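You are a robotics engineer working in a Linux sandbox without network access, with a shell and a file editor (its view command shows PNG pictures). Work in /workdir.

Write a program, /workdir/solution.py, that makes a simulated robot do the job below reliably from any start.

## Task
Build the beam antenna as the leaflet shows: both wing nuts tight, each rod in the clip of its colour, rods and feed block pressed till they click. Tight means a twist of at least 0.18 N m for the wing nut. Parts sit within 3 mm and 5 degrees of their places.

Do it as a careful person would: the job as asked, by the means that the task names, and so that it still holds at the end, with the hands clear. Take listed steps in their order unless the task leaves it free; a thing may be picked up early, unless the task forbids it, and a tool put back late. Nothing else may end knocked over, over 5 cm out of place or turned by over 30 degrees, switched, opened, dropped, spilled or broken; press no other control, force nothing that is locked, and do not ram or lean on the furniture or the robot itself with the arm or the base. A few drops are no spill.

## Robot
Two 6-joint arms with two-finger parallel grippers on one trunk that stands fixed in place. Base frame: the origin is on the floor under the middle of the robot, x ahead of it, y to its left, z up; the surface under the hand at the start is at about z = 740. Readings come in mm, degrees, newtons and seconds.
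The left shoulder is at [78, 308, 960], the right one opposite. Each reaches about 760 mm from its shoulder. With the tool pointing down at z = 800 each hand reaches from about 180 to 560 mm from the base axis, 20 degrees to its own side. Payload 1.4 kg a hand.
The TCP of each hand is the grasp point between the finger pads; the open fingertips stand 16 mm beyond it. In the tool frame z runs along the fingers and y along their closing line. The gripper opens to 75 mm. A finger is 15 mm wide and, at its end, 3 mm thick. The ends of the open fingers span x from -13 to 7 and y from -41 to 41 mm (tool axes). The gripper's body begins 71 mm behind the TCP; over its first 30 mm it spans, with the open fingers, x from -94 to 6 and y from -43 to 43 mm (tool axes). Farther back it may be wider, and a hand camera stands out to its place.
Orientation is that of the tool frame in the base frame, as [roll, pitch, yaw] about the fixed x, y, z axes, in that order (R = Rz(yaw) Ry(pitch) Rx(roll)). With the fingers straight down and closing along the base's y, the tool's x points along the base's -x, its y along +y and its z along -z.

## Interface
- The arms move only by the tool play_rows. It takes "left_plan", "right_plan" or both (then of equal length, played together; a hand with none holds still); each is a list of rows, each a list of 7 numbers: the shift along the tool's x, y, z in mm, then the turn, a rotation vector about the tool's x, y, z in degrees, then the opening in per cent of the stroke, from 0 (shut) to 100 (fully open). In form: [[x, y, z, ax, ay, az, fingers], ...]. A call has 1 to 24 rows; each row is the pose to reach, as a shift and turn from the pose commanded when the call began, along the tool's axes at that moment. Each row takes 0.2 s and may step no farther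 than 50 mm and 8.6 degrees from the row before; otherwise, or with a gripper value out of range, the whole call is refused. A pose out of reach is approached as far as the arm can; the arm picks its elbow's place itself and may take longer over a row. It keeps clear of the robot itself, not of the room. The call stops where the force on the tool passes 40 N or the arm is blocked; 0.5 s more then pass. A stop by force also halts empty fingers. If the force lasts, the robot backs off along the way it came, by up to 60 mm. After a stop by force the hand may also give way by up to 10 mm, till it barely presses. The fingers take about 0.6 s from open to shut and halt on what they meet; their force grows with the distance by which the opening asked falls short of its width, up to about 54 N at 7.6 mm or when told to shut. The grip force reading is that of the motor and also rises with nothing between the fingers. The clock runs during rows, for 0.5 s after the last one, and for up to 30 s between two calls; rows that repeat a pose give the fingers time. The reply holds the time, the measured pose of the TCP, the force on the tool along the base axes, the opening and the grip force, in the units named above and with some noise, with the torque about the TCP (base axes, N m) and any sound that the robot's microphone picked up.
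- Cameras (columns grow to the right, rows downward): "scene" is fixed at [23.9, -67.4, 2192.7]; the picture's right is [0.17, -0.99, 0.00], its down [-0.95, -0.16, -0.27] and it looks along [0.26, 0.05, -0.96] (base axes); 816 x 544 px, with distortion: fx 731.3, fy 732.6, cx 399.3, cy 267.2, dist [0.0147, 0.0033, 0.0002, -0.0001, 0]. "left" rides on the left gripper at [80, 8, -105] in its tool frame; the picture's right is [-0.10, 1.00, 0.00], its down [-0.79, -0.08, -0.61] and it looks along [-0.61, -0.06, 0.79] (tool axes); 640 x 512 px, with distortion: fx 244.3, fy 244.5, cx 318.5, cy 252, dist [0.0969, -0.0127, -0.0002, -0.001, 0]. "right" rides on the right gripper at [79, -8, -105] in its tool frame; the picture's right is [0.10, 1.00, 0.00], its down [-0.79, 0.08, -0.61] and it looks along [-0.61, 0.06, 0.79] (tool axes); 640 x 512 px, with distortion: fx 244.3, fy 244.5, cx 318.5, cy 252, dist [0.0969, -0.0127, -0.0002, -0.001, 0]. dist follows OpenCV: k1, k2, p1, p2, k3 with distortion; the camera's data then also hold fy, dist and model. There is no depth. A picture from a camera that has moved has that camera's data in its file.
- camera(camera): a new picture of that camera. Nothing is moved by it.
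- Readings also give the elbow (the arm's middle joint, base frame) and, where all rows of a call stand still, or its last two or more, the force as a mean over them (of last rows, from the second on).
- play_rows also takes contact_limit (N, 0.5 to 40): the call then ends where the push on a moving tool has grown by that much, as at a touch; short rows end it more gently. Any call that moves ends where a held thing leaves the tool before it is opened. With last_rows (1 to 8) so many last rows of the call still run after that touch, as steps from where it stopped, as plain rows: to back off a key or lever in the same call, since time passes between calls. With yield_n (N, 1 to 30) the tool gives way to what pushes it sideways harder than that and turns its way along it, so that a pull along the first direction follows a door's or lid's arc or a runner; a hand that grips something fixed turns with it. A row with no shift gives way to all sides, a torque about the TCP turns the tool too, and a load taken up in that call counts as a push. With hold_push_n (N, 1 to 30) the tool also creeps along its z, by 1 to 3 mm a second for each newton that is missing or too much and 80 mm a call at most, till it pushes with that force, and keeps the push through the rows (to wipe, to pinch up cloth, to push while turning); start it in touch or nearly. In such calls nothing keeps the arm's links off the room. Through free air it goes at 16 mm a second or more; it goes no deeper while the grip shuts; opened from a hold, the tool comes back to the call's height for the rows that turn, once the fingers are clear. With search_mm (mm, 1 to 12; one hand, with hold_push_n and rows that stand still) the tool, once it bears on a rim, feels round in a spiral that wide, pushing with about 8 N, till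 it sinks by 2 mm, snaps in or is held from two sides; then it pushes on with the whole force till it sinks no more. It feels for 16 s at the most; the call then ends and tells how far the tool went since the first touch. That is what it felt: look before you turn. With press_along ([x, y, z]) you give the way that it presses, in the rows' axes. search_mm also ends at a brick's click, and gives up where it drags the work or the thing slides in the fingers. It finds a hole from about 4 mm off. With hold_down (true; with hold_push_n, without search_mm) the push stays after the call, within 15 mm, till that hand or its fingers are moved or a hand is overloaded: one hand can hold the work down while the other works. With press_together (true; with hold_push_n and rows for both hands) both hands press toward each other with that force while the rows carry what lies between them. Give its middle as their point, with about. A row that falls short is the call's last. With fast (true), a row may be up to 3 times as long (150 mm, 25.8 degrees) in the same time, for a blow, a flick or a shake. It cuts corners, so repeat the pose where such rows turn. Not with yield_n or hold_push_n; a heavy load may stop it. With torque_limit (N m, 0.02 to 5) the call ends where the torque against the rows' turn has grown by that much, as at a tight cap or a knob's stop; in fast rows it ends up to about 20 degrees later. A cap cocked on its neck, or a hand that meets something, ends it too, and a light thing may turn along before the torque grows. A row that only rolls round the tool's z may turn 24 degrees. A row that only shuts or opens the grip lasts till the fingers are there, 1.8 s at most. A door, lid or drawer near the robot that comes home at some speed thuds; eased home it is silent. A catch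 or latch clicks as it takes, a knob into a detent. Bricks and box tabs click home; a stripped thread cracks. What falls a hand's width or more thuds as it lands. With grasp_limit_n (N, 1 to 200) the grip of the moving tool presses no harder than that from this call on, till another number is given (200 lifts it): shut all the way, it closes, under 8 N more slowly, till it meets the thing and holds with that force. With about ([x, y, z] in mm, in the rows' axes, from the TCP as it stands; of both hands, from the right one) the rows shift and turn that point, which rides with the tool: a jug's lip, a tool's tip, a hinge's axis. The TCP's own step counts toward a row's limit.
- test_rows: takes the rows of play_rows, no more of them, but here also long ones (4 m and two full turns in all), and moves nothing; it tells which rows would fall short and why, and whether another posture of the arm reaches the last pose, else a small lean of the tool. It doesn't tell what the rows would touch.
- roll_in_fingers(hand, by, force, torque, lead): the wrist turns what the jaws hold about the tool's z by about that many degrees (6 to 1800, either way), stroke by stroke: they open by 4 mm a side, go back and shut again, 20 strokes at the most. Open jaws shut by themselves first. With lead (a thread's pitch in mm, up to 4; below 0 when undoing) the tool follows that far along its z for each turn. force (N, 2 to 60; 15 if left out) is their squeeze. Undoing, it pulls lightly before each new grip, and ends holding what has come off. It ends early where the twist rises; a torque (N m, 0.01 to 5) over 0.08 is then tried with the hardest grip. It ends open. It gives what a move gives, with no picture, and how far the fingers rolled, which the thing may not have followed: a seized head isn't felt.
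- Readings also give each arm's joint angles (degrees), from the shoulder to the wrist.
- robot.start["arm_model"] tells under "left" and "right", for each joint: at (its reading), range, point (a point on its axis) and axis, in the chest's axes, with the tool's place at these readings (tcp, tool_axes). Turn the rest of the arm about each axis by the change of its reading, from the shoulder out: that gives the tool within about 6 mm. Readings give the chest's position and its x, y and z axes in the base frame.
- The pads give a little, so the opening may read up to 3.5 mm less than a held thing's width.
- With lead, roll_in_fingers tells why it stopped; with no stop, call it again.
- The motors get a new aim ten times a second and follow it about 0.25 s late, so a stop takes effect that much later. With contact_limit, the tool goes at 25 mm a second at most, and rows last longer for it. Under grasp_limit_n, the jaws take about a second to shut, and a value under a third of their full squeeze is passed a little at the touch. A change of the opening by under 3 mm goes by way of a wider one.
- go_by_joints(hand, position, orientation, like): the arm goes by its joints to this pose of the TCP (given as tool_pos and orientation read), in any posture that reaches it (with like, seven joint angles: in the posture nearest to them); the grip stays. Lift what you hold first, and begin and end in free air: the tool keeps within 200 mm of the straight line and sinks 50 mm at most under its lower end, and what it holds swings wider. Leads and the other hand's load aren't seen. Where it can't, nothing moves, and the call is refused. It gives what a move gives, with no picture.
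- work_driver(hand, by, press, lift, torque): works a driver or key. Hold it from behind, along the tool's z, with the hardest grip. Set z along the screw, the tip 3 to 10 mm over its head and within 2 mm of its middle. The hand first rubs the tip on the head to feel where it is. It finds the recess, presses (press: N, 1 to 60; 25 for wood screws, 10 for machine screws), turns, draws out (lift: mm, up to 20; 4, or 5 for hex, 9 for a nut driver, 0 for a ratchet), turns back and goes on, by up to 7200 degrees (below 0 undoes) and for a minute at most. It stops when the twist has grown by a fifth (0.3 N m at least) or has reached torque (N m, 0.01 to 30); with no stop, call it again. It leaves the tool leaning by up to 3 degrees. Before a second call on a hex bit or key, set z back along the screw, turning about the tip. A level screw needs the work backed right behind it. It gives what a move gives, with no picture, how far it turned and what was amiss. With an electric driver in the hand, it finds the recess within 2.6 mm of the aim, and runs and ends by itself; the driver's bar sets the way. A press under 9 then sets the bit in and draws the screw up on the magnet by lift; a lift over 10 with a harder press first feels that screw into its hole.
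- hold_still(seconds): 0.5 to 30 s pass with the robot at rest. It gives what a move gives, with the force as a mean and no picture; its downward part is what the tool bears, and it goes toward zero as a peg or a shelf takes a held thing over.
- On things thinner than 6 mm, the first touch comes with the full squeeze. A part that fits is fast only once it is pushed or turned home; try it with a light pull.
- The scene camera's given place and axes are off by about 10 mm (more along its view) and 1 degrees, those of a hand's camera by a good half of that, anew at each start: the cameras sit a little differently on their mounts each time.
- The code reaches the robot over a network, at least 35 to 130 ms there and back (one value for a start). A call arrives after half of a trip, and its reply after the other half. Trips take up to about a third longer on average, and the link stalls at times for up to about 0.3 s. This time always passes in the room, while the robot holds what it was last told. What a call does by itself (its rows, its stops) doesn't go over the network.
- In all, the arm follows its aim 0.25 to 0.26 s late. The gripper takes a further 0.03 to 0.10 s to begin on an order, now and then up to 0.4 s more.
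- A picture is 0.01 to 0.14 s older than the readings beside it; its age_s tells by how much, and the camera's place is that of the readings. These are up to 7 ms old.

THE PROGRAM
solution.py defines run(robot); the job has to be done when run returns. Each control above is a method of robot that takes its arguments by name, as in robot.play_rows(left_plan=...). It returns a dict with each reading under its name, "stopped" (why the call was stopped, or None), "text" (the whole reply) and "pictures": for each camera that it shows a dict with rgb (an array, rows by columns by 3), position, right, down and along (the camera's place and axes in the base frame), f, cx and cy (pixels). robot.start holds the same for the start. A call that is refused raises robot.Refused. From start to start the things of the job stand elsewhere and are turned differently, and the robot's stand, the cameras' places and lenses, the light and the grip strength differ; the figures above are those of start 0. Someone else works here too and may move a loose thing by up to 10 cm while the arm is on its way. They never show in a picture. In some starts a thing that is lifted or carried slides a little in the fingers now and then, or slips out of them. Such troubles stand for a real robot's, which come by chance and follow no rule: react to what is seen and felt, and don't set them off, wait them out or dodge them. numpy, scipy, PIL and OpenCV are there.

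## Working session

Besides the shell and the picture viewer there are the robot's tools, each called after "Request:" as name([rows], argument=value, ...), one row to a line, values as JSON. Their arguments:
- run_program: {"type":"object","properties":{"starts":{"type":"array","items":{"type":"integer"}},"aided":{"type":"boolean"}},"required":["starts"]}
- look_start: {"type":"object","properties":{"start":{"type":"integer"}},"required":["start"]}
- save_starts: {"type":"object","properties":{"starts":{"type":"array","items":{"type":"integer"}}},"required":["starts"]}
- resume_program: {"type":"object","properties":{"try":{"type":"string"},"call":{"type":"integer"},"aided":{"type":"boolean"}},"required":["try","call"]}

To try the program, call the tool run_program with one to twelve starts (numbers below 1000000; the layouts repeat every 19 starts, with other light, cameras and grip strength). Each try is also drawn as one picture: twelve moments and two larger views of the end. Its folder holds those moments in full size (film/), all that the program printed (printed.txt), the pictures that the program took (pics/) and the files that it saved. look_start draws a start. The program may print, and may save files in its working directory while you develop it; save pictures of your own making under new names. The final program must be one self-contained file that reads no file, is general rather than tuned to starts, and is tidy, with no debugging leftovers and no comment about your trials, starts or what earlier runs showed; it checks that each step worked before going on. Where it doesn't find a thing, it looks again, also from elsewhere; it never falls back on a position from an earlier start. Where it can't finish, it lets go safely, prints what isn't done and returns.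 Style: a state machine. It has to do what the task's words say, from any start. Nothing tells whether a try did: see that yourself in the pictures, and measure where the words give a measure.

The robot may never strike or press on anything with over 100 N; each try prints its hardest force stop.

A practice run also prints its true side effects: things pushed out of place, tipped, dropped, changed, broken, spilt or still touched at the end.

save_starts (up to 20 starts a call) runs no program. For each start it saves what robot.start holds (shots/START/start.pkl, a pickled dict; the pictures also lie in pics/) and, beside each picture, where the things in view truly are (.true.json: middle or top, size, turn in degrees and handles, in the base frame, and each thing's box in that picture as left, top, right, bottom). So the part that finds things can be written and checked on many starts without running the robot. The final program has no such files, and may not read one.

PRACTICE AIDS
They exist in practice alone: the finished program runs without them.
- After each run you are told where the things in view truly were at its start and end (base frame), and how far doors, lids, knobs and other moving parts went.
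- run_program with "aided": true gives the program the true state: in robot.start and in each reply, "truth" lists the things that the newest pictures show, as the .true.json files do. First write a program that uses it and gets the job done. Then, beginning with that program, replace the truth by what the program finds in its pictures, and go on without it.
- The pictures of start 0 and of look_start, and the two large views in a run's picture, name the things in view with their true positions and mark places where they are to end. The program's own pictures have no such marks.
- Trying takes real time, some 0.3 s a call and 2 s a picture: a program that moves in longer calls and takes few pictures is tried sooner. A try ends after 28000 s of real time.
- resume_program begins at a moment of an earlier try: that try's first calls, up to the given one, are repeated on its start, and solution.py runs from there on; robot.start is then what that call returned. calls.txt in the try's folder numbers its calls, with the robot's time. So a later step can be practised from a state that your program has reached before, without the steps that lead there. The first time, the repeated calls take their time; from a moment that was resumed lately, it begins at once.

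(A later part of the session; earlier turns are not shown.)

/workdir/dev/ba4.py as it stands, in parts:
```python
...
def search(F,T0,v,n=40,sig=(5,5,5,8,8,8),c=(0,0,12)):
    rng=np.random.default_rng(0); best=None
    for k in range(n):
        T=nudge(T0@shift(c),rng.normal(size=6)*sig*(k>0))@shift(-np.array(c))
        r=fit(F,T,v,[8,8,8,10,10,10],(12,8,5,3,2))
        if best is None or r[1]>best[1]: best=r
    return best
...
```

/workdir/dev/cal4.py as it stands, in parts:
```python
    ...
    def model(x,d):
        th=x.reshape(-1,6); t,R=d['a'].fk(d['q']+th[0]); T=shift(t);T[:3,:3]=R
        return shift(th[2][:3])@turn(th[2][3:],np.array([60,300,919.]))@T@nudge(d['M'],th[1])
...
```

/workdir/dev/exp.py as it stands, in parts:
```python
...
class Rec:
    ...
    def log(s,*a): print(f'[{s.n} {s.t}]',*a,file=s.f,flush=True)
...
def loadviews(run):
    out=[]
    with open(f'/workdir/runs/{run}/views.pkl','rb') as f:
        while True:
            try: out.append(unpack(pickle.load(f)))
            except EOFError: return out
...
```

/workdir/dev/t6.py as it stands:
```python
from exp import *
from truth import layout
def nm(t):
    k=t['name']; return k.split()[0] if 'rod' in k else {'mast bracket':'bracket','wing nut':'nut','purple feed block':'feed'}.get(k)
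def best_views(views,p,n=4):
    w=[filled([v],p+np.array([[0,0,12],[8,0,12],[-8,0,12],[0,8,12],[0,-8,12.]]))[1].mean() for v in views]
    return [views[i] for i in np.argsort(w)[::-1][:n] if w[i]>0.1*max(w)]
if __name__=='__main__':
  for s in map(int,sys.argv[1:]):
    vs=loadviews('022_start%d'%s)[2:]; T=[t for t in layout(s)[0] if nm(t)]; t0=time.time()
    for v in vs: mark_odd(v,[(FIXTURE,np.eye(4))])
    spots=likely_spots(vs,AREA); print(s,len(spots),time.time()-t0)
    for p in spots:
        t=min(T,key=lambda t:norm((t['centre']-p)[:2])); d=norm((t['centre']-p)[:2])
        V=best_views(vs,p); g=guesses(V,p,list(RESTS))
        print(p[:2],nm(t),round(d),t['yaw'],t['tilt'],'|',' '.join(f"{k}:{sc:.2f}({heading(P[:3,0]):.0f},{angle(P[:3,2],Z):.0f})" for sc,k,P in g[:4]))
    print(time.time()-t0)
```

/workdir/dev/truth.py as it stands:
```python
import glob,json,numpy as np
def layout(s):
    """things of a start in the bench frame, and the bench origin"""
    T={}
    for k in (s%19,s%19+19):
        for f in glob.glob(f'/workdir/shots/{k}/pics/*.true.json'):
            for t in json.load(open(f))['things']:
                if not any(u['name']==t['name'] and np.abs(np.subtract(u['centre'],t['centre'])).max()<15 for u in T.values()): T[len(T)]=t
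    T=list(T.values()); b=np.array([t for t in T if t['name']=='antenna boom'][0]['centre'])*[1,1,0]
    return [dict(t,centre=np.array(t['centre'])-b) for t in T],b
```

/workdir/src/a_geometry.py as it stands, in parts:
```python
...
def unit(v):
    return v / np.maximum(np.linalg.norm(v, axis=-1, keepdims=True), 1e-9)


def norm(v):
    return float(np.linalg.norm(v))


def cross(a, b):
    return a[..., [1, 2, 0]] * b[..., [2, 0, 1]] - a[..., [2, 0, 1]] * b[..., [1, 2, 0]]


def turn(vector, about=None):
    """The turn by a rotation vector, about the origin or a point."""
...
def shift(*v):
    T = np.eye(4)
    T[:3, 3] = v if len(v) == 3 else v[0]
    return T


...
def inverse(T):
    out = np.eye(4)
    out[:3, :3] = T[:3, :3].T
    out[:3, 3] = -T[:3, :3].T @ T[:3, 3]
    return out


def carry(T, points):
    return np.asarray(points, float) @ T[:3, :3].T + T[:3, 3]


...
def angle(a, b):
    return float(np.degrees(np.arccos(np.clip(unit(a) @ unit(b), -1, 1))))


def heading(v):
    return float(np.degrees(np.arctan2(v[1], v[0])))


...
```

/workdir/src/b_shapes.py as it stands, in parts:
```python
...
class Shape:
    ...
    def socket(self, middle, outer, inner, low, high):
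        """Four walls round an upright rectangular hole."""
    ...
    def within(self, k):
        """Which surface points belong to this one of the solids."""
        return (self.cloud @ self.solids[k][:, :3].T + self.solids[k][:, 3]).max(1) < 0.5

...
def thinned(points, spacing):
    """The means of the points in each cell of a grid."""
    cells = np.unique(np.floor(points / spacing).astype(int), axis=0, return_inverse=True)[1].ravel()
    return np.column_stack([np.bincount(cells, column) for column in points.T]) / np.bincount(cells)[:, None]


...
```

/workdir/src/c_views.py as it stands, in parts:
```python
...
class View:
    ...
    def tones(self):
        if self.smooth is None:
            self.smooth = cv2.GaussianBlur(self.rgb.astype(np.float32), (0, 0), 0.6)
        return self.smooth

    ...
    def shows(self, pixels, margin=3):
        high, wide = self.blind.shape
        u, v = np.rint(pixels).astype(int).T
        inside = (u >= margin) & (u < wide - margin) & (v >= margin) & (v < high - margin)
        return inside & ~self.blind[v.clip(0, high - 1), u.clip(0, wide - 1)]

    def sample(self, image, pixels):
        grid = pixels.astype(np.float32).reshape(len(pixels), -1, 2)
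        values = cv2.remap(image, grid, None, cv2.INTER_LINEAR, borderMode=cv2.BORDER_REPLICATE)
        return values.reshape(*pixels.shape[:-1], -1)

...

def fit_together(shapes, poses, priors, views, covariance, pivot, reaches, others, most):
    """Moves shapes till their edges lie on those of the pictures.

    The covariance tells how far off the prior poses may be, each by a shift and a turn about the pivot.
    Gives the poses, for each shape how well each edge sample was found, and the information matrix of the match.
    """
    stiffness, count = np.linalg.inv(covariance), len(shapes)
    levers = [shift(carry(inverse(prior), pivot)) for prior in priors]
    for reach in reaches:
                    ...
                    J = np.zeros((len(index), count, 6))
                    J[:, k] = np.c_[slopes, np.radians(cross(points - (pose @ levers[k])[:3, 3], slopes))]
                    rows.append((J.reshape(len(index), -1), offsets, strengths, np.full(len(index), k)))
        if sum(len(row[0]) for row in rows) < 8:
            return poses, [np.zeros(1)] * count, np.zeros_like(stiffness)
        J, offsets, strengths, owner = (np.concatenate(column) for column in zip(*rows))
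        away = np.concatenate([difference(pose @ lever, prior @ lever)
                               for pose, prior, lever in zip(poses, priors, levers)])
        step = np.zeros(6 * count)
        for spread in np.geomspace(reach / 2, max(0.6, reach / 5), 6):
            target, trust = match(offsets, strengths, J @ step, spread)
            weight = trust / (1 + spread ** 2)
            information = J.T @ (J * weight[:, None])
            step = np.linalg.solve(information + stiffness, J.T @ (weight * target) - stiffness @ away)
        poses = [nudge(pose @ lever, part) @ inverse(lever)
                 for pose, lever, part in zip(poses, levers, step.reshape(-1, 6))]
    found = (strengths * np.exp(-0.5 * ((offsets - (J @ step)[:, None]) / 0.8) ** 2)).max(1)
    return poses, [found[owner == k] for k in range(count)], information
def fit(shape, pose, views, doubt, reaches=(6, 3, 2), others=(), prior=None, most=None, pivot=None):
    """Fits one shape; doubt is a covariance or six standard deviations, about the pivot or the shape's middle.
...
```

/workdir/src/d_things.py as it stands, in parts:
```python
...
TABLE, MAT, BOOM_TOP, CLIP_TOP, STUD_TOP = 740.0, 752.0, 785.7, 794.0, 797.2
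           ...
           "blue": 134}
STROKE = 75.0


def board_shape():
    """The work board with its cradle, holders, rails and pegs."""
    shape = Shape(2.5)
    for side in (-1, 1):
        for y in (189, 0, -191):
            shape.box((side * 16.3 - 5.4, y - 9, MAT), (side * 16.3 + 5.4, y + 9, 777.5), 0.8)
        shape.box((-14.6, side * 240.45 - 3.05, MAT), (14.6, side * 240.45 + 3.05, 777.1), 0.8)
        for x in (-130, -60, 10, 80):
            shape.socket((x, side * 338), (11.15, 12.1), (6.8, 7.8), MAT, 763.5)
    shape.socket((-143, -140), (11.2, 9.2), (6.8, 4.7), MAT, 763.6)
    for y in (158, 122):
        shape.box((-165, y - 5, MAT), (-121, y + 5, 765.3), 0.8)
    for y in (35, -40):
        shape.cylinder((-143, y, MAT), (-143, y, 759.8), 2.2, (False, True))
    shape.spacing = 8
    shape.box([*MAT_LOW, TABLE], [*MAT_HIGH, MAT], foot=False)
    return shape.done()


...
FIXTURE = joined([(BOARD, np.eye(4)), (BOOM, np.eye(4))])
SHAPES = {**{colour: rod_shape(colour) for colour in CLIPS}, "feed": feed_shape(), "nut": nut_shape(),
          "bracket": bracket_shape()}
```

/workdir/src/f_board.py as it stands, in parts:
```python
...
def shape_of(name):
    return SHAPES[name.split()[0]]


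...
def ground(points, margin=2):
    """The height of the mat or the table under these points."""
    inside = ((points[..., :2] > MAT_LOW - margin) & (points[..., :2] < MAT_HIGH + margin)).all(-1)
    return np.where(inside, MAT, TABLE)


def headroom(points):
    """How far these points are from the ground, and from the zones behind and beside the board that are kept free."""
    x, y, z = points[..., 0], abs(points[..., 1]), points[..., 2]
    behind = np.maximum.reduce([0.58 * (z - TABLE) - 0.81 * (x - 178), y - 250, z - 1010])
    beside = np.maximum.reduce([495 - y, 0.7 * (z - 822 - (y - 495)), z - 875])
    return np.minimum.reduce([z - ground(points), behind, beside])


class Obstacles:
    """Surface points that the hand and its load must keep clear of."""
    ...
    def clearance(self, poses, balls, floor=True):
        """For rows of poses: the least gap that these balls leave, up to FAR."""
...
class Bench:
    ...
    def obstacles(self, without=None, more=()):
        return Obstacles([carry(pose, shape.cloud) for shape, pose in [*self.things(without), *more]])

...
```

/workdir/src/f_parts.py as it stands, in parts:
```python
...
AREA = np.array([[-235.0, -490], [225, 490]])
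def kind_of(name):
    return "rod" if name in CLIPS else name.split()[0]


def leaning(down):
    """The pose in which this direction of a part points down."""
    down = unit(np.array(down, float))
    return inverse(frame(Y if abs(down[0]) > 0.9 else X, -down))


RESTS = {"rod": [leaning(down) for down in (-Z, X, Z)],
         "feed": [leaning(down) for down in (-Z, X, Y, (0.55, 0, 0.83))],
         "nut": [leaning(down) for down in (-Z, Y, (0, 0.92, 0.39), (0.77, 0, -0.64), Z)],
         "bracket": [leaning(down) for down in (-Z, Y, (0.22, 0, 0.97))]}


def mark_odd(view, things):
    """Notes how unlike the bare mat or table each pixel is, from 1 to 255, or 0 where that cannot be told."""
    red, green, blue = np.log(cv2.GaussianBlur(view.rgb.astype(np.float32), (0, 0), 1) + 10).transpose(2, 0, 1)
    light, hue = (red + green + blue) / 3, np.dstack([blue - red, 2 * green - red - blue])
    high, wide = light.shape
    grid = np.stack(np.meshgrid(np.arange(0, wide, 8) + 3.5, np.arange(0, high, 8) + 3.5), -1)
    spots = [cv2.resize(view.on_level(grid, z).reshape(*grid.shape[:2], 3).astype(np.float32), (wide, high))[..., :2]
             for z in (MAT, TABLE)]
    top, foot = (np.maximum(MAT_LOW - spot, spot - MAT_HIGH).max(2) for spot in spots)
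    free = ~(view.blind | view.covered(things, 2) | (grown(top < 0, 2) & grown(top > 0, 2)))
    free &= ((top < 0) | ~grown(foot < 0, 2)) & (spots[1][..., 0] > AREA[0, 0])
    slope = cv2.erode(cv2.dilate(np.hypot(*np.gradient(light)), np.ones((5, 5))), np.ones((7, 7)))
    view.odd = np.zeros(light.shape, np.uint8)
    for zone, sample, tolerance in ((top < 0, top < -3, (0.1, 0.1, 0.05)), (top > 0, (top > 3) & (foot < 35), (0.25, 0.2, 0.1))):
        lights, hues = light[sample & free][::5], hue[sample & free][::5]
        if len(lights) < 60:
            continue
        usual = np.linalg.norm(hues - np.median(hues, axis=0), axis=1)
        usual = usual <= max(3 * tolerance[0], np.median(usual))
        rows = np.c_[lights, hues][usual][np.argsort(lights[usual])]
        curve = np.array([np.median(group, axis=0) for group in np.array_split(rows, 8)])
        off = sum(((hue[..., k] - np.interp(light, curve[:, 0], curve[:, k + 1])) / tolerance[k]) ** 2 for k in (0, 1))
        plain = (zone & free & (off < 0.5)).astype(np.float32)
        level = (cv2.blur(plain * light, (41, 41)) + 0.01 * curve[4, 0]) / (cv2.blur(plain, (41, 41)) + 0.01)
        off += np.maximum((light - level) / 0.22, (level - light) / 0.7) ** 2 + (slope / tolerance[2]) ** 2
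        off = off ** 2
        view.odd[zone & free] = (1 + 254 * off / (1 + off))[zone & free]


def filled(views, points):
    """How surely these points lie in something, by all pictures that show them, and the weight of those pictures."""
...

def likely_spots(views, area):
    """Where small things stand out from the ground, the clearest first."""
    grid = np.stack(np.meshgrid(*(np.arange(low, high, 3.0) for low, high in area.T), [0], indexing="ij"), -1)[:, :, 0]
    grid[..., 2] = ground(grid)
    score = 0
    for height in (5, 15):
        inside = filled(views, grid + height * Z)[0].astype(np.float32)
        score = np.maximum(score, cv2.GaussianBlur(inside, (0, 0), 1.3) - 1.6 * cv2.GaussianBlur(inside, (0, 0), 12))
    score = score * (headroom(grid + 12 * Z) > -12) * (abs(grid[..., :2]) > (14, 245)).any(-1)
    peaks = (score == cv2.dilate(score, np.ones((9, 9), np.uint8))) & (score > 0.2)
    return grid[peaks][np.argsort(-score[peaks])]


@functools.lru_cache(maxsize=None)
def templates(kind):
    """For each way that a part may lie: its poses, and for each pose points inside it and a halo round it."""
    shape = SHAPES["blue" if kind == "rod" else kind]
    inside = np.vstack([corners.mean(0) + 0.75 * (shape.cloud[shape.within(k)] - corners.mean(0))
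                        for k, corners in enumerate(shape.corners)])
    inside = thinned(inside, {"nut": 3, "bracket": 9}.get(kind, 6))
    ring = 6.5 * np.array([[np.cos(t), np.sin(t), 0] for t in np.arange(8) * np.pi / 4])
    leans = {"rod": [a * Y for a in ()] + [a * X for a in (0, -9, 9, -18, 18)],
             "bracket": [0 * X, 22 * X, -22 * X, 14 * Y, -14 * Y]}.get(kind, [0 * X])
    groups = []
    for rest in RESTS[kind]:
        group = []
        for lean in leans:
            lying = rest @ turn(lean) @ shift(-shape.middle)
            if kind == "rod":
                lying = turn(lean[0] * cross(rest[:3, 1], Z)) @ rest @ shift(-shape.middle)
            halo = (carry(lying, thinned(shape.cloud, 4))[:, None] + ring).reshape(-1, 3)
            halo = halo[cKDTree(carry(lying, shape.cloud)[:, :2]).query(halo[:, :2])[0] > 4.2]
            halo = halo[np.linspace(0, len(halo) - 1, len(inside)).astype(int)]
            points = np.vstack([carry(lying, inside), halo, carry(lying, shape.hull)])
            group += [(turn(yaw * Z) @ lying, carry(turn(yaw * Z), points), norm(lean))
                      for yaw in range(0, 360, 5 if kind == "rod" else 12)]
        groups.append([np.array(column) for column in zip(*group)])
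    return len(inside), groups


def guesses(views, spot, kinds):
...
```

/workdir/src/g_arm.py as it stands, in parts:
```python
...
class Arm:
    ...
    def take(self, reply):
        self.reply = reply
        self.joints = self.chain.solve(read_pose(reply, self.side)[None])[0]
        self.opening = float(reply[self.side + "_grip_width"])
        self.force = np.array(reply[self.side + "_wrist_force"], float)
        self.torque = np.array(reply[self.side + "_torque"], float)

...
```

```bash
cd /workdir; python - <<'E'
p='/workdir/src/c_views.py'; s=open(p).read()
s=s.replace('''def fit_together(shapes, poses, priors, views, covariance, pivot, reaches, others, most):''','''def best_start(J, offsets, strengths, mean, covariance):
    """The likely step that brings most edge samples onto steps in the pictures, by a random search."""
    random, root = np.random.default_rng(0), np.linalg.cholesky(covariance)
    tried, slopes = np.zeros((1, len(mean))), (J @ root).astype(np.float32)
    offsets, strengths = (offsets - (J @ mean)[:, None]).astype(np.float32), strengths.astype(np.float32)
    for scatter, count, spread in ((1, 300, 1.6), (0.4, 160, 1.2), (0.15, 100, 0.9)):
        tried = tried[np.arange(count) % len(tried)] + scatter * random.standard_normal((count, len(mean)))
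        expected = tried.astype(np.float32) @ slopes.T
        score = np.max([strength / (1 + ((offset - expected) / spread) ** 4)
                        for offset, strength in zip(offsets.T, strengths.T)], axis=0).mean(1)
        tried = tried[np.argsort(0.002 * (tried ** 2).sum(1) - score)[:8]]
    return mean + root @ tried[0]


def fit_together(shapes, poses, priors, views, covariance, pivot, reaches, others, most):''')
s=s.replace('''        step = np.zeros(6 * count)
        for spread in np.geomspace(reach / 2, max(0.6, reach / 5), 6):''','''        step, widest = np.zeros(6 * count), reach / 2
        if count == 1 and reach == reaches[0] >= 10:
            step, widest = best_start(J, offsets, strengths, -away, covariance), 1.5
        for spread in np.geomspace(widest, max(0.6, 0.4 * widest), 6):''')
open(p,'w').write(s)
p='/workdir/src/f_parts.py'; s=open(p).read()
a=s.index('def likely_spots'); 
s=s[:a]+'''def likely_spots(views, area):
    """Where small things stand out from the ground, the clearest first."""
    grid = np.stack(np.meshgrid(*(np.arange(low, high, 3.0) for low, high in area.T), [0], indexing="ij"), -1)[:, :, 0]
    grid[..., 2] = ground(grid)
    inside = np.mean([filled(views, grid + height * Z)[0] for height in (4, 10, 16)], axis=0).astype(np.float32)
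    core, body, around = (cv2.GaussianBlur(inside, (0, 0), width) for width in (1.2, 3.5, 13))
    score = (core + body) / 2
    peaks = (score == cv2.dilate(score, np.ones((9, 9), np.uint8))) & (core > 0.3) & (score > 1.1 * around + 0.1)
    peaks &= (headroom(grid + 12 * Z) > -12) & (abs(grid[..., :2]) > (14, 245)).any(-1)
    return grid[peaks][np.argsort((1.5 * around - score)[peaks])]


@functools.lru_cache(maxsize=None)
def templates(kind):
    """For each way that a part may lie: its poses, and for each pose points inside it and a halo round it."""
    shape = SHAPES["blue" if kind == "rod" else kind]
    inside = np.vstack([corners.mean(0) + 0.85 * (shape.cloud[shape.within(k)] - corners.mean(0))
                        for k, corners in enumerate(shape.corners)])
    inside = thinned(inside + 0.5 * (kind == "rod") * np.array([7, 0, 2]), {"nut": 3}.get(kind, 7))
    inside = inside - 0.5 * (kind == "rod") * np.array([7, 0, 2])
    ring = 6.5 * np.array([[np.cos(t), np.sin(t), 0] for t in np.arange(8) * np.pi / 4])
    groups = []
    for rest in RESTS[kind]:
        across = cross(rest[:3, 1], Z)
        leans = {"rod": [a * across for a in (-19, -10, 10, 19)],
                 "bracket": [22 * X, -22 * X, 14 * Y, -14 * Y]}.get(kind, [])
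        for choices in ([0 * X], leans):
            group = []
            for lean in choices:
                lying = turn(lean) @ rest @ shift(-shape.middle)
                halo = (carry(lying, thinned(shape.cloud, 4))[:, None] + ring).reshape(-1, 3)
                halo = halo[cKDTree(carry(lying, shape.cloud)[:, :2]).query(halo[:, :2])[0] > 4.2]
                halo = halo[np.linspace(0, len(halo) - 1, len(inside)).astype(int)]
                points = np.vstack([carry(lying, inside), halo, carry(lying, shape.hull)])
                group += [(turn(yaw * Z) @ lying, carry(turn(yaw * Z), points))
                          for yaw in range(0, 360, 5 if kind == "rod" else 10)]
            if group:
                groups.append([choices is not leans, *(np.array(column) for column in zip(*group))])
    return len(inside), groups


def guesses(views, spot, kinds):
    """For each kind of part and way of lying, the pose near this spot that best fits what stands out."""
    reach = 95 if "rod" in kinds else 65
    ticks = [np.arange(-reach, reach + 1, 2.5)] * 2 + [np.arange(0, 66, 2.5)]
    corner = np.array([spot[0] - reach, spot[1] - reach, TABLE])
    space = filled(views, np.stack(np.meshgrid(*ticks, indexing="ij"), -1) + [spot[0], spot[1], TABLE])[0]
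    strides = np.array(space.strides) // space.itemsize
    found = []
    for kind in kinds:
        count, groups = templates(kind)
        span = {"nut": 3, "feed": 3, "rod": 5, "bracket": 10}[kind]
        sides = range(-span, span + 1, 1 + span // 6)
        steps = np.array(list(itertools.product(sides, sides, [0])))
        for flat, poses, points in groups:
            hull = points[:, 2 * count:] + spot * [1, 1, 0]
            middle = np.c_[np.tile(spot[:2], (len(poses), 1)), (ground(hull, -3) - hull[..., 2]).max(1)]
            cells = np.rint((points[:, :2 * count] + middle[:, None] - corner) / 2.5).astype(np.int32) @ strides
            weights = np.repeat([1, -1], count).astype(np.float32) / count
            scores = np.array([space.take(cells + step @ strides, mode="clip") @ weights for step in steps])
            step, k = np.unravel_index(scores.argmax(), scores.shape)
            found.append((scores.max(), kind, flat, shift(middle[k] + 2.5 * steps[step]) @ poses[k]))
    return sorted(found, key=lambda guess: -guess[0])
'''
open(p,'w').write(s)
E
cd dev; cat > t8.py <<'E'
from t6 import *
def go(S,flat,P,V):
    P2,f,_=fit(S,P,V,[3,3,.6,1,1,5] if flat else [3,3,2,6,6,5],(10,3,2),[(FIXTURE,np.eye(4))],most=120)
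    return fit(S,P2,V,[1,1,1,4,4,3],(3,2),[(FIXTURE,np.eye(4))],most=120)[:2]
for s in map(int,sys.argv[1:]):
    vs=loadviews('022_start%d'%s)[2:]; T=[t for t in layout(s)[0] if nm(t)]; t0=time.time()
    for v in vs: mark_odd(v,[(FIXTURE,np.eye(4))])
    spots=likely_spots(vs,AREA); print(s,len(spots))
    for t in T:
        k=np.linalg.norm((spots-t['centre'])[:,:2],axis=1).argmin(); p=spots[k]
        V=best_views(vs,p); g=guesses(V,p,list(RESTS)); out=[]
        for sc,kind,flat,P in [x for x in g if x[1]==kind_of(nm(t))]:
            S=SHAPES['blue' if kind=='rod' else kind]; P2,f=go(S,flat,P,V)
            out.append((f,f"{sc:.2f}>{f:.2f}({norm(carry(P2,shape_of(nm(t)).middle)-t['centre']):.1f},{angle(P[:3,2],Z):.0f}>{angle(P2[:3,2],Z):.0f})"))
        oth=[]
        for kind in RESTS:
            if kind!=kind_of(nm(t)):
                sc,_,flat,P=[x for x in g if x[1]==kind][0]; oth.append(f"{kind[0]}{sc:.2f}>{go(SHAPES['blue' if kind=='rod' else kind],flat,P,V)[1]:.2f}")
        print(nm(t),t['tilt'],'rank',k,round(norm((p-t['centre'])[:2])),len(V),'|',*[o[1] for o in sorted(out)[::-1][:3]],'|',*oth)
    print(time.time()-t0)
E
python t8.py 15 2 10
```

```text
15 35
bracket 27 rank 10 3 3 | 0.55>0.67(0.3,22>29) 0.56>0.46(2.2,0>3) 0.52>0.41(1.3,179>169) | r0.49>0.26 f0.42>0.32 n0.49>0.37
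black 0 rank 3 2 2 | 0.67>0.56(0.8,10>3) 0.67>0.55(0.7,0>2) 0.62>0.40(6.7,90>82) | f0.66>0.32 n0.40>0.37 b0.58>0.35
white 0 rank 6 6 2 | 0.63>0.63(0.2,0>0) 0.64>0.52(9.4,180>175) 0.62>0.49(6.1,10>1) | f0.64>0.37 n0.38>0.38 b0.61>0.42
brown 0 rank 9 8 3 | 0.43>0.64(0.4,0>2) 0.41>0.64(0.5,10>3) 0.36>0.51(2.2,90>87) | f0.46>0.43 n0.52>0.31 b0.51>0.27
red 0 rank 7 1 4 | 0.49>0.71(0.3,0>1) 0.53>0.53(8.2,170>177) 0.56>0.42(3.8,90>88) | f0.66>0.28 n0.41>0.38 b0.57>0.23
orange 0 rank 2 2 4 | 0.64>0.63(0.8,0>3) 0.63>0.49(4.3,19>19) 0.56>0.43(2.1,90>91) | f0.72>0.27 n0.44>0.27 b0.64>0.44
yellow 90 rank 1 2 2 | 0.60>0.74(0.7,90>90) 0.58>0.73(0.8,90>90) 0.59>0.47(5.3,10>20) | f0.73>0.39 n0.44>0.36 b0.56>0.42
green 90 rank 0 2 4 | 0.64>0.60(0.7,90>89) 0.65>0.60(0.6,90>89) 0.63>0.41(4.1,10>7) | f0.69>0.39 n0.43>0.31 b0.58>0.21
blue 0 rank 4 1 3 | 0.43>0.73(0.7,0>1) 0.41>0.53(8.0,170>168) 0.45>0.46(2.0,90>87) | f0.51>0.33 n0.37>0.33 b0.59>0.32
feed 0 rank 5 1 4 | 0.52>0.44(1.0,0>3) 0.64>0.34(3.0,146>145) 0.66>0.34(3.2,90>87) | r0.51>0.21 n0.50>0.35 b0.49>0.18
nut 0 rank 8 4 4 | 0.51>0.63(1.0,0>1) 0.45>0.29(5.9,90>84) 0.53>0.29(6.1,113>114) | r0.35>0.17 f0.44>0.22 b0.21>0.08
nut 90 rank 11 6 2 | 0.71>0.69(0.4,90>89) 0.73>0.51(0.8,113>106) 0.53>0.35(6.1,180>179) | r0.40>0.18 f0.49>0.29 b0.26>0.22
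8.135616064071655
2 37
bracket 0 rank 6 4 3 | 0.67>0.73(0.3,0>0) 0.71>0.71(0.4,22>1) 0.72>0.46(13.7,153>152) | r0.48>0.25 f0.41>0.40 n0.30>0.47
black 0 rank 15 19 3 | 0.34>0.54(6.5,0>2) 0.35>0.44(8.7,90>99) 0.34>0.44(4.5,19>21) | f0.35>0.21 n0.40>0.30 b0.36>0.29
white 0 rank 5 7 2 | 0.78>0.54(1.9,0>2) 0.79>0.51(8.8,180>176) 0.76>0.43(8.2,90>89) | f0.75>0.33 n0.51>0.48 b0.66>0.42
brown 0 rank 4 4 4 | 0.51>0.69(0.9,10>1) 0.54>0.69(1.0,0>1) 0.51>0.61(5.5,90>81) | f0.62>0.34 n0.37>0.27 b0.51>0.26
red 0 rank 3 4 2 | 0.45>0.55(6.8,10>8) 0.45>0.54(1.6,90>82) 0.47>0.44(11.8,90>82) | f0.53>0.36 n0.45>0.34 b0.53>0.41
orange 90 rank 7 2 4 | 0.39>0.61(8.6,90>88) 0.34>0.51(2.1,0>6) 0.36>0.45(9.5,90>82) | f0.45>0.44 n0.31>0.43 b0.45>0.37
yellow 0 rank 10 2 3 | 0.49>0.47(3.6,90>88) 0.40>0.45(7.2,0>2) 0.41>0.44(11.0,10>18) | f0.44>0.25 n0.38>0.34 b0.49>0.36
green 0 rank 2 2 3 | 0.74>0.70(0.5,10>1) 0.72>0.70(0.6,0>1) 0.73>0.54(8.1,170>179) | f0.74>0.32 n0.46>0.30 b0.64>0.42
blue 0 rank 1 1 2 | 0.69>0.68(0.5,0>1) 0.65>0.48(7.5,170>175) 0.64>0.47(2.4,19>16) | f0.74>0.33 n0.48>0.38 b0.58>0.17
feed 90 rank 0 3 4 | 0.76>0.52(4.4,90>87) 0.55>0.34(4.5,90>88) 0.78>0.32(6.2,146>148) | r0.61>0.28 n0.53>0.43 b0.48>0.22
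nut 0 rank 9 2 3 | 0.64>0.63(0.9,0>0) 0.50>0.33(1.4,50>51) 0.56>0.30(7.3,113>116) | r0.37>0.11 f0.48>0.24 b0.24>0.11
nut 0 rank 8 2 4 | 0.64>0.67(0.5,0>2) 0.57>0.42(2.0,50>51) 0.54>0.34(2.1,180>174) | r0.38>0.14 f0.43>0.17 b0.43>0.18
7.626046895980835
10 33
bracket 0 rank 9 8 2 | 0.78>0.73(7.1,179>179) 0.75>0.71(0.5,0>1) 0.78>0.57(1.0,167>166) | r0.57>0.21 f0.58>0.42 n0.24>0.46
black 0 rank 2 3 4 | 0.58>0.64(0.4,0>0) 0.58>0.63(0.5,10>1) 0.52>0.41(6.9,90>85) | f0.59>0.30 n0.39>0.27 b0.56>0.20
white 90 rank 10 2 2 | 0.36>0.52(15.3,19>18) 0.38>0.50(6.4,90>89) 0.35>0.48(7.5,0>4) | f0.50>0.39 n0.32>0.36 b0.53>0.52
brown 90 rank 4 4 2 | 0.67>0.67(0.2,90>92) 0.73>0.67(0.2,90>91) 0.63>0.45(4.4,10>3) | f0.70>0.26 n0.46>0.29 b0.59>0.36
red 12 rank 6 8 4 | 0.61>0.68(0.7,10>11) 0.53>0.48(1.5,0>2) 0.58>0.43(10.0,170>162) | f0.66>0.37 n0.40>0.33 b0.49>0.34
orange 0 rank 1 2 3 | 0.64>0.74(0.8,0>1) 0.59>0.39(4.9,90>90) 0.69>0.38(8.1,161>166) | f0.70>0.25 n0.43>0.29 b0.65>0.28
yellow 90 rank 7 5 2 | 0.71>0.67(0.9,90>91) 0.69>0.51(6.2,0>3) 0.70>0.50(6.0,10>11) | f0.70>0.40 n0.49>0.22 b0.53>0.31
green 0 rank 5 3 3 | 0.80>0.72(1.1,10>3) 0.75>0.72(1.1,0>3) 0.79>0.47(7.0,170>178) | f0.72>0.27 n0.51>0.38 b0.64>0.32
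blue 0 rank 0 3 3 | 0.71>0.61(0.4,0>2) 0.71>0.51(4.7,19>21) 0.72>0.46(7.7,170>179) | f0.75>0.26 n0.49>0.28 b0.67>0.39
feed 0 rank 3 1 4 | 0.68>0.75(0.6,0>2) 0.79>0.38(2.8,146>148) 0.73>0.33(7.0,90>89) | r0.54>0.36 n0.50>0.34 b0.43>0.24
nut 113 rank 8 4 4 | 0.72>0.70(0.8,113>115) 0.62>0.54(1.1,90>101) 0.47>0.40(7.9,50>53) | r0.41>0.22 f0.48>0.25 b0.28>0.19
nut 0 rank 11 3 4 | 0.61>0.66(0.7,0>2) 0.49>0.34(3.7,50>43) 0.49>0.33(7.5,90>90) | r0.38>0.17 f0.43>0.17 b0.31>0.14
7.527940988540649
```

```bash
cd /workdir; python - <<'E'
p='/workdir/src/d_things.py'; s=open(p).read()
s=s.replace("STROKE = 75.0\n","HOLDERS = list(itertools.product((-130, -60, 10, 80), (-338, 338)))\nSTROKE = 75.0\n")
s=s.replace("""        for x in (-130, -60, 10, 80):
            shape.socket((x, side * 338), (11.15, 12.1), (6.8, 7.8), MAT, 763.5)
""","""    for place in HOLDERS:
        shape.socket(place, (11.15, 12.1), (6.8, 7.8), MAT, 763.5)
""")
open(p,'w').write(s)
p='/workdir/src/f_parts.py'; s=open(p).read()
s=s.replace('''    view.odd = np.zeros(light.shape, np.uint8)
''','''    view.odd, view.white = np.zeros(light.shape, np.uint8), None
''')
s=s.replace('''        off = sum(((hue''','''        view.white = curve[5] if view.white is None else view.white
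        off = sum(((hue''')
a=s.index('@functools.lru_cache(maxsize=None)\ndef templates')
s=s[:a]+'''def model(kind):
    return SHAPES["blue" if kind == "rod" else kind]


def laid(kind, pose):
    """This pose raised or lowered till the part touches the ground."""
    hull = carry(pose, model(kind).hull)
    return shift(0, 0, (ground(hull, -2) - hull[:, 2]).max()) @ pose


@functools.lru_cache(maxsize=None)
def templates(kind):
    """For each way that a part may lie: its poses, and for each pose points inside it and a halo round it."""
    shape, core = model(kind), CORES[kind]
    inside = np.vstack([corners.mean(0) + 0.85 * (shape.cloud[shape.within(k)] - corners.mean(0))
                        for k, corners in enumerate(shape.corners)])
    cell = 3 if kind == "nut" else 7
    inside = thinned(inside - core + cell / 2, cell) + core - cell / 2
    ring = 6.5 * np.array([[np.cos(t), np.sin(t), 0] for t in np.arange(8) * np.pi / 4])
    groups = []
    for rest in RESTS[kind]:
        leans = {"rod": [a * cross(rest[:3, 1], Z) for a in (-19, -10, 10, 19)],
                 "bracket": [22 * X, -22 * X, 14 * Y, -14 * Y]}.get(kind)
        for choices in filter(None, ([0 * X], leans)):
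            group = []
            for lean in choices:
                lying = turn(lean) @ rest @ shift(-core)
                halo = (carry(lying, thinned(shape.cloud, 4))[:, None] + ring).reshape(-1, 3)
                halo = halo[cKDTree(carry(lying, shape.cloud)[:, :2]).query(halo[:, :2])[0] > 4.2]
                halo = halo[np.linspace(0, len(halo) - 1, len(inside)).astype(int)]
                points = np.vstack([carry(lying, inside), halo, carry(lying, shape.hull)]).astype(np.float32)
                turns = [turn(yaw * Z) for yaw in range(0, 360, 5 if kind == "rod" else 10)]
                group += [(T @ lying, carry(T, points).astype(np.float32)) for T in turns]
            groups.append([choices is not leans, *(np.array(column) for column in zip(*group))])
    return len(inside), groups


def guesses(views, spot, kinds):
    """For each kind of part and way of lying, the pose near this spot that best fits what stands out."""
    reach = 95 if "rod" in kinds else 70
    ticks = [np.arange(-reach, reach + 1, 2.5)] * 2 + [np.arange(0, 66, 2.5)]
    corner = np.array([spot[0] - reach, spot[1] - reach, TABLE])
    space = filled(views, np.stack(np.meshgrid(*ticks, indexing="ij"), -1) + [spot[0], spot[1], TABLE])[0]
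    strides = np.array(space.strides) // space.itemsize
    for kind in kinds:
        count, groups = templates(kind)
        sides = range(-10, 11, 2) if kind == "bracket" else range(-4, 5)
        steps = np.array(list(itertools.product(sides, sides, [0])))
        for flat, poses, points in groups:
            hull = points[:, 2 * count:] + spot * [1, 1, 0]
            middle = np.c_[np.tile(spot[:2], (len(poses), 1)), (ground(hull, -3) - hull[..., 2]).max(1)]
            cells = np.rint((points[:, :2 * count] + middle[:, None] - corner) / 2.5).astype(np.int32) @ strides
            weights = np.repeat([1, -1], count).astype(np.float32) / count
            scores = np.array([space.take(cells + step @ strides, mode="clip") @ weights for step in steps])
            step, k = np.unravel_index(scores.argmax(), scores.shape)
            if scores.max() > 0.25:
                yield kind, flat, laid(kind, shift(middle[k] + 2.5 * steps[step]) @ poses[k])


def other_ways(kind, pose):
    """The poses in which a part would look much the same as in this one."""
    core, length = carry(pose, CORES[kind]), Y if kind in ("rod", "feed") else X
    for rest, half in itertools.product(RESTS[kind], (0, 180)):
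        yaw = heading(pose[:3, :3] @ length) - heading(rest[:3, :3] @ length) + half
        if half == 0 or abs(rest[2, 2]) < 0.99:
            yield kind, True, laid(kind, shift(core) @ turn(yaw * Z) @ rest @ shift(-CORES[kind]))
    for place in HOLDERS:
        if kind == "rod" and norm(core[:2] - place) < 25:
            yield kind, True, shift(*place, MAT + 3.8)


def best_views(views, spot, most=4):
    probes = spot + [[0, 0, 12], [10, 0, 12], [-10, 0, 12], [0, 10, 12], [0, -10, 12]]
    weights = np.array([filled([view], probes)[1].mean() for view in views])
    return [views[k] for k in np.argsort(-weights)[:most] if weights[k] > 0.08 * weights.max()]


def recognise(views, spot, kinds, things, obstacles):
    """What lies at a spot: how well it matches, its kind, its pose, and by how much it beats other ways of lying."""
    def tried(kind, flat, pose):
        shape = model(kind)
        pose = fit(shape, pose, views, [3, 3, 0.6, 1, 1, 5] if flat else [3, 3, 2, 6, 6, 5], (10, 3), things, most=110)[0]
        pose, found, _ = fit(shape, pose, views, [1, 1, 1, 4, 4, 3], (3, 2), things, most=110)
        touch = obstacles.clearance(pose, np.c_[shape.cloud, np.zeros(len(shape.cloud))])[0]
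        return found - 0.03 * max(0, abs(touch) - 1.5), kind, pose

    results = sorted((tried(*guess) for guess in guesses(views, spot, kinds)), key=lambda result: -result[0])
    if not results or results[0][0] < 0.4:
        return 0, None, None, 0
    for kind in {kind for score, kind, _ in results if score > results[0][0] - 0.08}:
        results += [tried(*guess) for guess in other_ways(*next(r for r in results if r[1] == kind)[1:])]
    score, kind, pose = max(results, key=lambda result: result[0])
    rivals = [s for s, k, other in results if k != kind or angle(other[:3, 2], pose[:3, 2]) > 35]
    return score, kind, pose, score - max([0.3, *rivals])


def hub_colour(views, pose, things):
    """The lightness and hue of a rod's hub, against those of the mat."""
    face = np.array([(x, y, 23.9) for x in (-8.2, 8.2) for y in range(-11, 12, 3)]
                    + [(x, y, z) for x in (-10.1, 10.1) for y in range(-11, 12, 3) for z in (12, 16, 20)]
                    + [(x, y, 7.9) for x in (-8, 8) for y in range(-11, 12, 3)])
    rows = []
    for view in views:
        eye, pixels = carry(inverse(pose), view.pose[:3, 3]), view.pixels(carry(pose, face))
        squarely = np.where(abs(face[:, 0]) > 10, np.sign(face[:, 0]) * unit(eye - face)[:, 0],
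                            np.sign(face[:, 2] - 16) * unit(eye - face)[:, 2]) > 0.35
        seen = squarely & view.shows(pixels) & (view.white is not None)
        if seen.any():
            red, green, blue = np.log(view.sample(view.tones(), pixels[seen]).reshape(-1, 3) + 10).T
            rows += list(np.c_[(red + green + blue) / 3, blue - red, 2 * green - red - blue] - view.white)
    return np.median(rows, axis=0) if rows else np.zeros(3)
'''
s=s.replace('''def mark_odd(''','''def mark_odd(''').replace('''         "bracket": [leaning(down) for down in (-Z, Y, (0.22, 0, 0.97))]}
''','''         "bracket": [leaning(down) for down in (-Z, Y, (0.22, 0, 0.97))]}
CORES = {"rod": 15.8 * Z, "feed": 15 * Z, "nut": 8 * Z, "bracket": 4 * Z}
''')
open(p,'w').write(s)
E
cd dev; cat > t8.py <<'E'
from t6 import *
C={}
for s in map(int,sys.argv[2:]):
    vs=loadviews('022_start%d'%s)[2:]; T=[t for t in layout(s)[0] if nm(t)]; t0=time.time(); things=[(FIXTURE,np.eye(4))]; ob=Obstacles([FIXTURE.cloud])
    for v in vs: mark_odd(v,things)
    spots=likely_spots(vs,AREA); out=[]; known=[]; false=[]; miss=list(T)
    for k,p in enumerate(spots):
        if any(np.linalg.norm(c[:,:2]-p[:2],axis=1).min()<9 for c in known): continue
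        V=best_views(vs,p); sc,kind,P,mg=recognise(V,p,list(RESTS),things,ob)
        if sc==0: continue
        t=min(T,key=lambda t:norm(t['centre']-carry(P,CORES[kind]))); d=norm(carry(P,shape_of(nm(t)).middle)-t['centre'])
        if sc>.55: known.append(carry(P,model(kind).cloud))
        if kind==kind_of(nm(t)) and d<3:
            miss=[m for m in miss if m is not t]; out.append(f"{nm(t)[:3]}{sc:.2f}/{mg:.2f}")
            if kind=='rod': C.setdefault(nm(t),[]).append(hub_colour(V,P,things))
        else: false.append(f"[{k} {kind} {sc:.2f}/{mg:.2f} {nm(t)} {d:.0f} {angle(P[:3,2],Z):.0f}]")
    print(s,round(time.time()-t0),*out,'\n   MISS',*[nm(m) for m in miss],'FALSE',*false,flush=True)
pickle.dump(C,open('col%s.pkl'%sys.argv[1],'wb'))
E
python t8.py a 0 1 2 3 5 6 > ../v/a.txt & python t8.py b 7 8 9 10 15 17 > ../v/b.txt; wait; cat ../v/a.txt ../v/b.txt; python - <<'E'
import pickle,numpy as np
np.set_printoptions(precision=2,suppress=True)
a,b=[pickle.load(open(f'/workdir/dev/col{k}.pkl','rb')) for k in 'ab']
for k in a: x=np.array(a[k]+b.get(k,[])); print(k,len(x),x.mean(0),x.std(0),x.min(0),x.max(0))
E
```

```text
0 23 fee0.81/0.33 ora0.77/0.17 bro0.68/0.28 red0.73/0.22 bla0.73/0.14 blu0.76/0.17 whi0.65/0.08 bra0.78/0.27 gre0.69/0.19 nut0.72/0.27 yel0.68/0.21 nut0.70/0.24 
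   MISS FALSE [14 feed 0.62/0.06 feed 104 92] [23 feed 0.43/0.03 feed 70 94] [26 feed 0.47/0.00 blue 81 150]
1 25 ora0.66/0.20 red0.71/0.12 fee0.77/0.19 yel0.66/0.18 nut0.72/0.31 blu0.87/0.27 bra0.75/0.15 bro0.73/0.12 nut0.79/0.43 gre0.76/0.32 bla0.64/0.14 
   MISS white FALSE [3 feed 0.54/0.05 white 2 8] [12 rod 0.46/0.00 yellow 163 179] [15 feed 0.52/0.02 yellow 85 92] [23 rod 0.77/0.01 yellow 113 90] [29 nut 0.65/0.29 yellow 82 178] [31 feed 0.48/0.02 blue 86 79]
2 26 blu0.70/0.21 gre0.70/0.28 bro0.69/0.14 whi0.56/0.05 bra0.74/0.25 ora0.70/0.08 nut0.66/0.24 nut0.63/0.32 yel0.79/0.31 
   MISS black red feed FALSE [3 feed 0.46/0.03 red 5 91] [14 nut 0.86/0.15 nut 107 113] [16 bracket 0.46/0.09 blue 103 136] [17 nut 0.56/0.08 black 12 48] [18 nut 0.56/0.06 red 62 89] [19 nut 0.53/0.06 nut 89 87] [32 nut 0.62/0.06 bracket 149 179] [33 feed 0.56/0.07 white 48 4]
3 28 ora0.61/0.11 yel0.73/0.26 bro0.66/0.18 fee0.78/0.32 gre0.64/0.09 blu0.69/0.19 nut0.78/0.05 bra0.71/0.31 nut0.65/0.31 
   MISS black white red FALSE [5 rod 0.43/0.03 red 4 24] [6 feed 0.49/0.03 white 7 4] [12 feed 0.55/0.12 bracket 106 90] [21 bracket 0.52/0.03 nut 87 74] [22 feed 0.75/0.02 bracket 93 145] [23 feed 0.57/0.05 blue 71 1] [25 rod 0.60/0.20 black 3 1] [26 nut 0.71/0.02 nut 89 109] [28 feed 0.57/0.14 white 102 4] [30 nut 0.52/0.09 blue 74 5]
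5 22 blu0.76/0.19 ora0.68/0.31 red0.82/0.17 fee0.92/0.36 bra0.73/0.23 whi0.60/0.04 bro0.69/0.25 yel0.61/0.09 nut0.69/0.30 bla0.66/0.15 gre0.76/0.41 nut0.68/0.30 
   MISS FALSE [13 nut 0.57/0.09 nut 112 3] [19 nut 0.80/0.08 nut 75 108] [20 bracket 0.55/0.07 nut 103 90] [23 bracket 0.57/0.17 nut 74 109] [27 feed 0.59/0.08 yellow 99 4] [28 feed 0.49/0.13 blue 108 3]
6 28 bro0.75/0.15 ora0.72/0.18 whi0.60/0.10 blu0.73/0.19 fee0.82/0.32 yel0.73/0.24 bla0.72/0.18 red0.75/0.09 gre0.74/0.14 bra0.81/0.29 nut0.73/0.30 nut0.77/0.23 
   MISS FALSE [14 nut 0.42/0.01 blue 159 1] [20 feed 0.45/0.04 blue 71 4] [21 rod 0.68/0.07 bracket 96 91] [27 feed 0.54/0.01 blue 71 2] [30 nut 0.45/0.02 black 53 119] [31 feed 0.40/0.04 white 46 1] [32 bracket 0.41/0.02 brown 157 36]
7 27 ora0.74/0.27 whi0.57/0.03 red0.64/0.27 blu0.71/0.17 bra0.71/0.16 bro0.64/0.08 nut0.58/0.15 yel0.68/0.27 nut0.59/0.29 gre0.74/0.26 
   MISS black feed FALSE [8 feed 0.47/0.02 black 4 96] [23 bracket 0.51/0.10 bracket 106 107]
8 20 fee0.76/0.27 ora0.72/0.27 blu0.72/0.16 whi0.67/0.08 nut0.70/0.32 gre0.70/0.18 yel0.67/0.16 bra0.74/0.29 nut0.74/0.35 red0.74/0.11 bro0.75/0.11 
   MISS black FALSE [17 feed 0.59/0.05 blue 88 88] [19 nut 0.48/0.07 nut 73 91] [24 feed 0.67/0.06 feed 46 152] [25 bracket 0.43/0.01 black 142 166] [27 bracket 0.42/0.00 black 54 110]
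9 24 fee0.74/0.33 whi0.49/0.05 yel0.74/0.15 bro0.72/0.22 bla0.69/0.15 blu0.67/0.21 bra0.79/0.13 gre0.73/0.20 nut0.69/0.27 nut0.65/0.26 
   MISS red orange FALSE [8 feed 0.54/0.01 red 3 2] [12 nut 0.50/0.04 orange 54 1] [14 nut 0.46/0.01 blue 108 2] [16 nut 0.43/0.08 orange 7 106] [17 nut 0.45/0.01 orange 56 178] [20 feed 0.51/0.09 feed 81 3] [23 nut 0.63/0.10 nut 102 113] [25 nut 0.65/0.08 nut 132 114] [26 rod 0.43/0.01 blue 73 0] [29 nut 0.55/0.02 nut 112 113] [35 nut 0.54/0.07 blue 43 90]
10 24 blu0.60/0.20 ora0.75/0.29 bla0.65/0.23 fee0.76/0.24 bro0.67/0.20 gre0.72/0.12 red0.49/0.00 yel0.66/0.11 nut0.69/0.30 bra0.72/0.18 nut0.66/0.32 
   MISS white FALSE [10 feed 0.48/0.03 white 9 90] [13 nut 0.46/0.08 red 61 112] [15 feed 0.52/0.05 feed 88 90] [17 nut 0.59/0.03 nut 68 111] [22 bracket 0.51/0.08 nut 51 109] [25 bracket 0.43/0.06 green 131 149] [29 feed 0.50/0.09 feed 85 2]
15 27 gre0.61/0.15 yel0.75/0.13 ora0.63/0.17 bla0.55/0.07 blu0.73/0.15 red0.71/0.23 nut0.63/0.33 bro0.65/0.15 nut0.68/0.32 bra0.44/0.05 
   MISS white feed FALSE [6 feed 0.64/0.01 white 1 5] [10 bracket 0.47/0.01 bracket 5 150] [18 rod 0.73/0.06 feed 105 172] [21 nut 0.82/0.02 feed 68 113] [22 rod 0.68/0.03 nut 68 178] [28 nut 0.52/0.02 blue 64 179]
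17 34 whi0.57/0.10 ora0.67/0.27 red0.61/0.15 gre0.75/0.13 yel0.79/0.22 bro0.71/0.27 nut0.63/0.23 bra0.47/0.09 bra0.51/0.07 blu0.61/0.06 nut0.69/0.34 bra0.52/0.04 bla0.74/0.24 
   MISS feed FALSE [2 rod 0.49/0.13 feed 1 3] [16 feed 0.65/0.11 red 140 90] [22 feed 0.56/0.03 white 90 3] [36 bracket 0.42/0.03 orange 200 152] [40 feed 0.49/0.05 black 102 90]
orange 11 [-0.49 -1.36  0.11] [0.26 0.25 0.1 ] [-1.14 -1.62 -0.02] [-0.19 -0.74  0.35]
brown 12 [-1.17 -0.9  -0.24] [0.3  0.11 0.01] [-1.74 -1.17 -0.26] [-0.77 -0.75 -0.21]
red 9 [-1.13 -1.44 -1.13] [0.25 0.19 0.11] [-1.55 -1.77 -1.3 ] [-0.78 -1.2  -0.96]
black 8 [-1.52 -0.16 -0.05] [0.21 0.13 0.02] [-1.74 -0.49 -0.07] [-1.15 -0.07 -0.  ]
blue 12 [-0.94  0.84 -0.22] [0.4  0.14 0.05] [-1.44  0.52 -0.33] [-0.22  1.02 -0.13]
white 8 [-0.21 -0.14 -0.05] [0.27 0.05 0.02] [-0.6  -0.21 -0.08] [ 0.12 -0.06 -0.02]
green 12 [-0.92  0.12  1.27] [0.31 0.05 0.13] [-1.46  0.    0.96] [-0.41  0.21  1.48]
yellow 12 [-0.58 -1.56  1.05] [0.34 0.41 0.32] [-0.97 -2.21  0.33] [ 0.08 -0.62  1.61]
```

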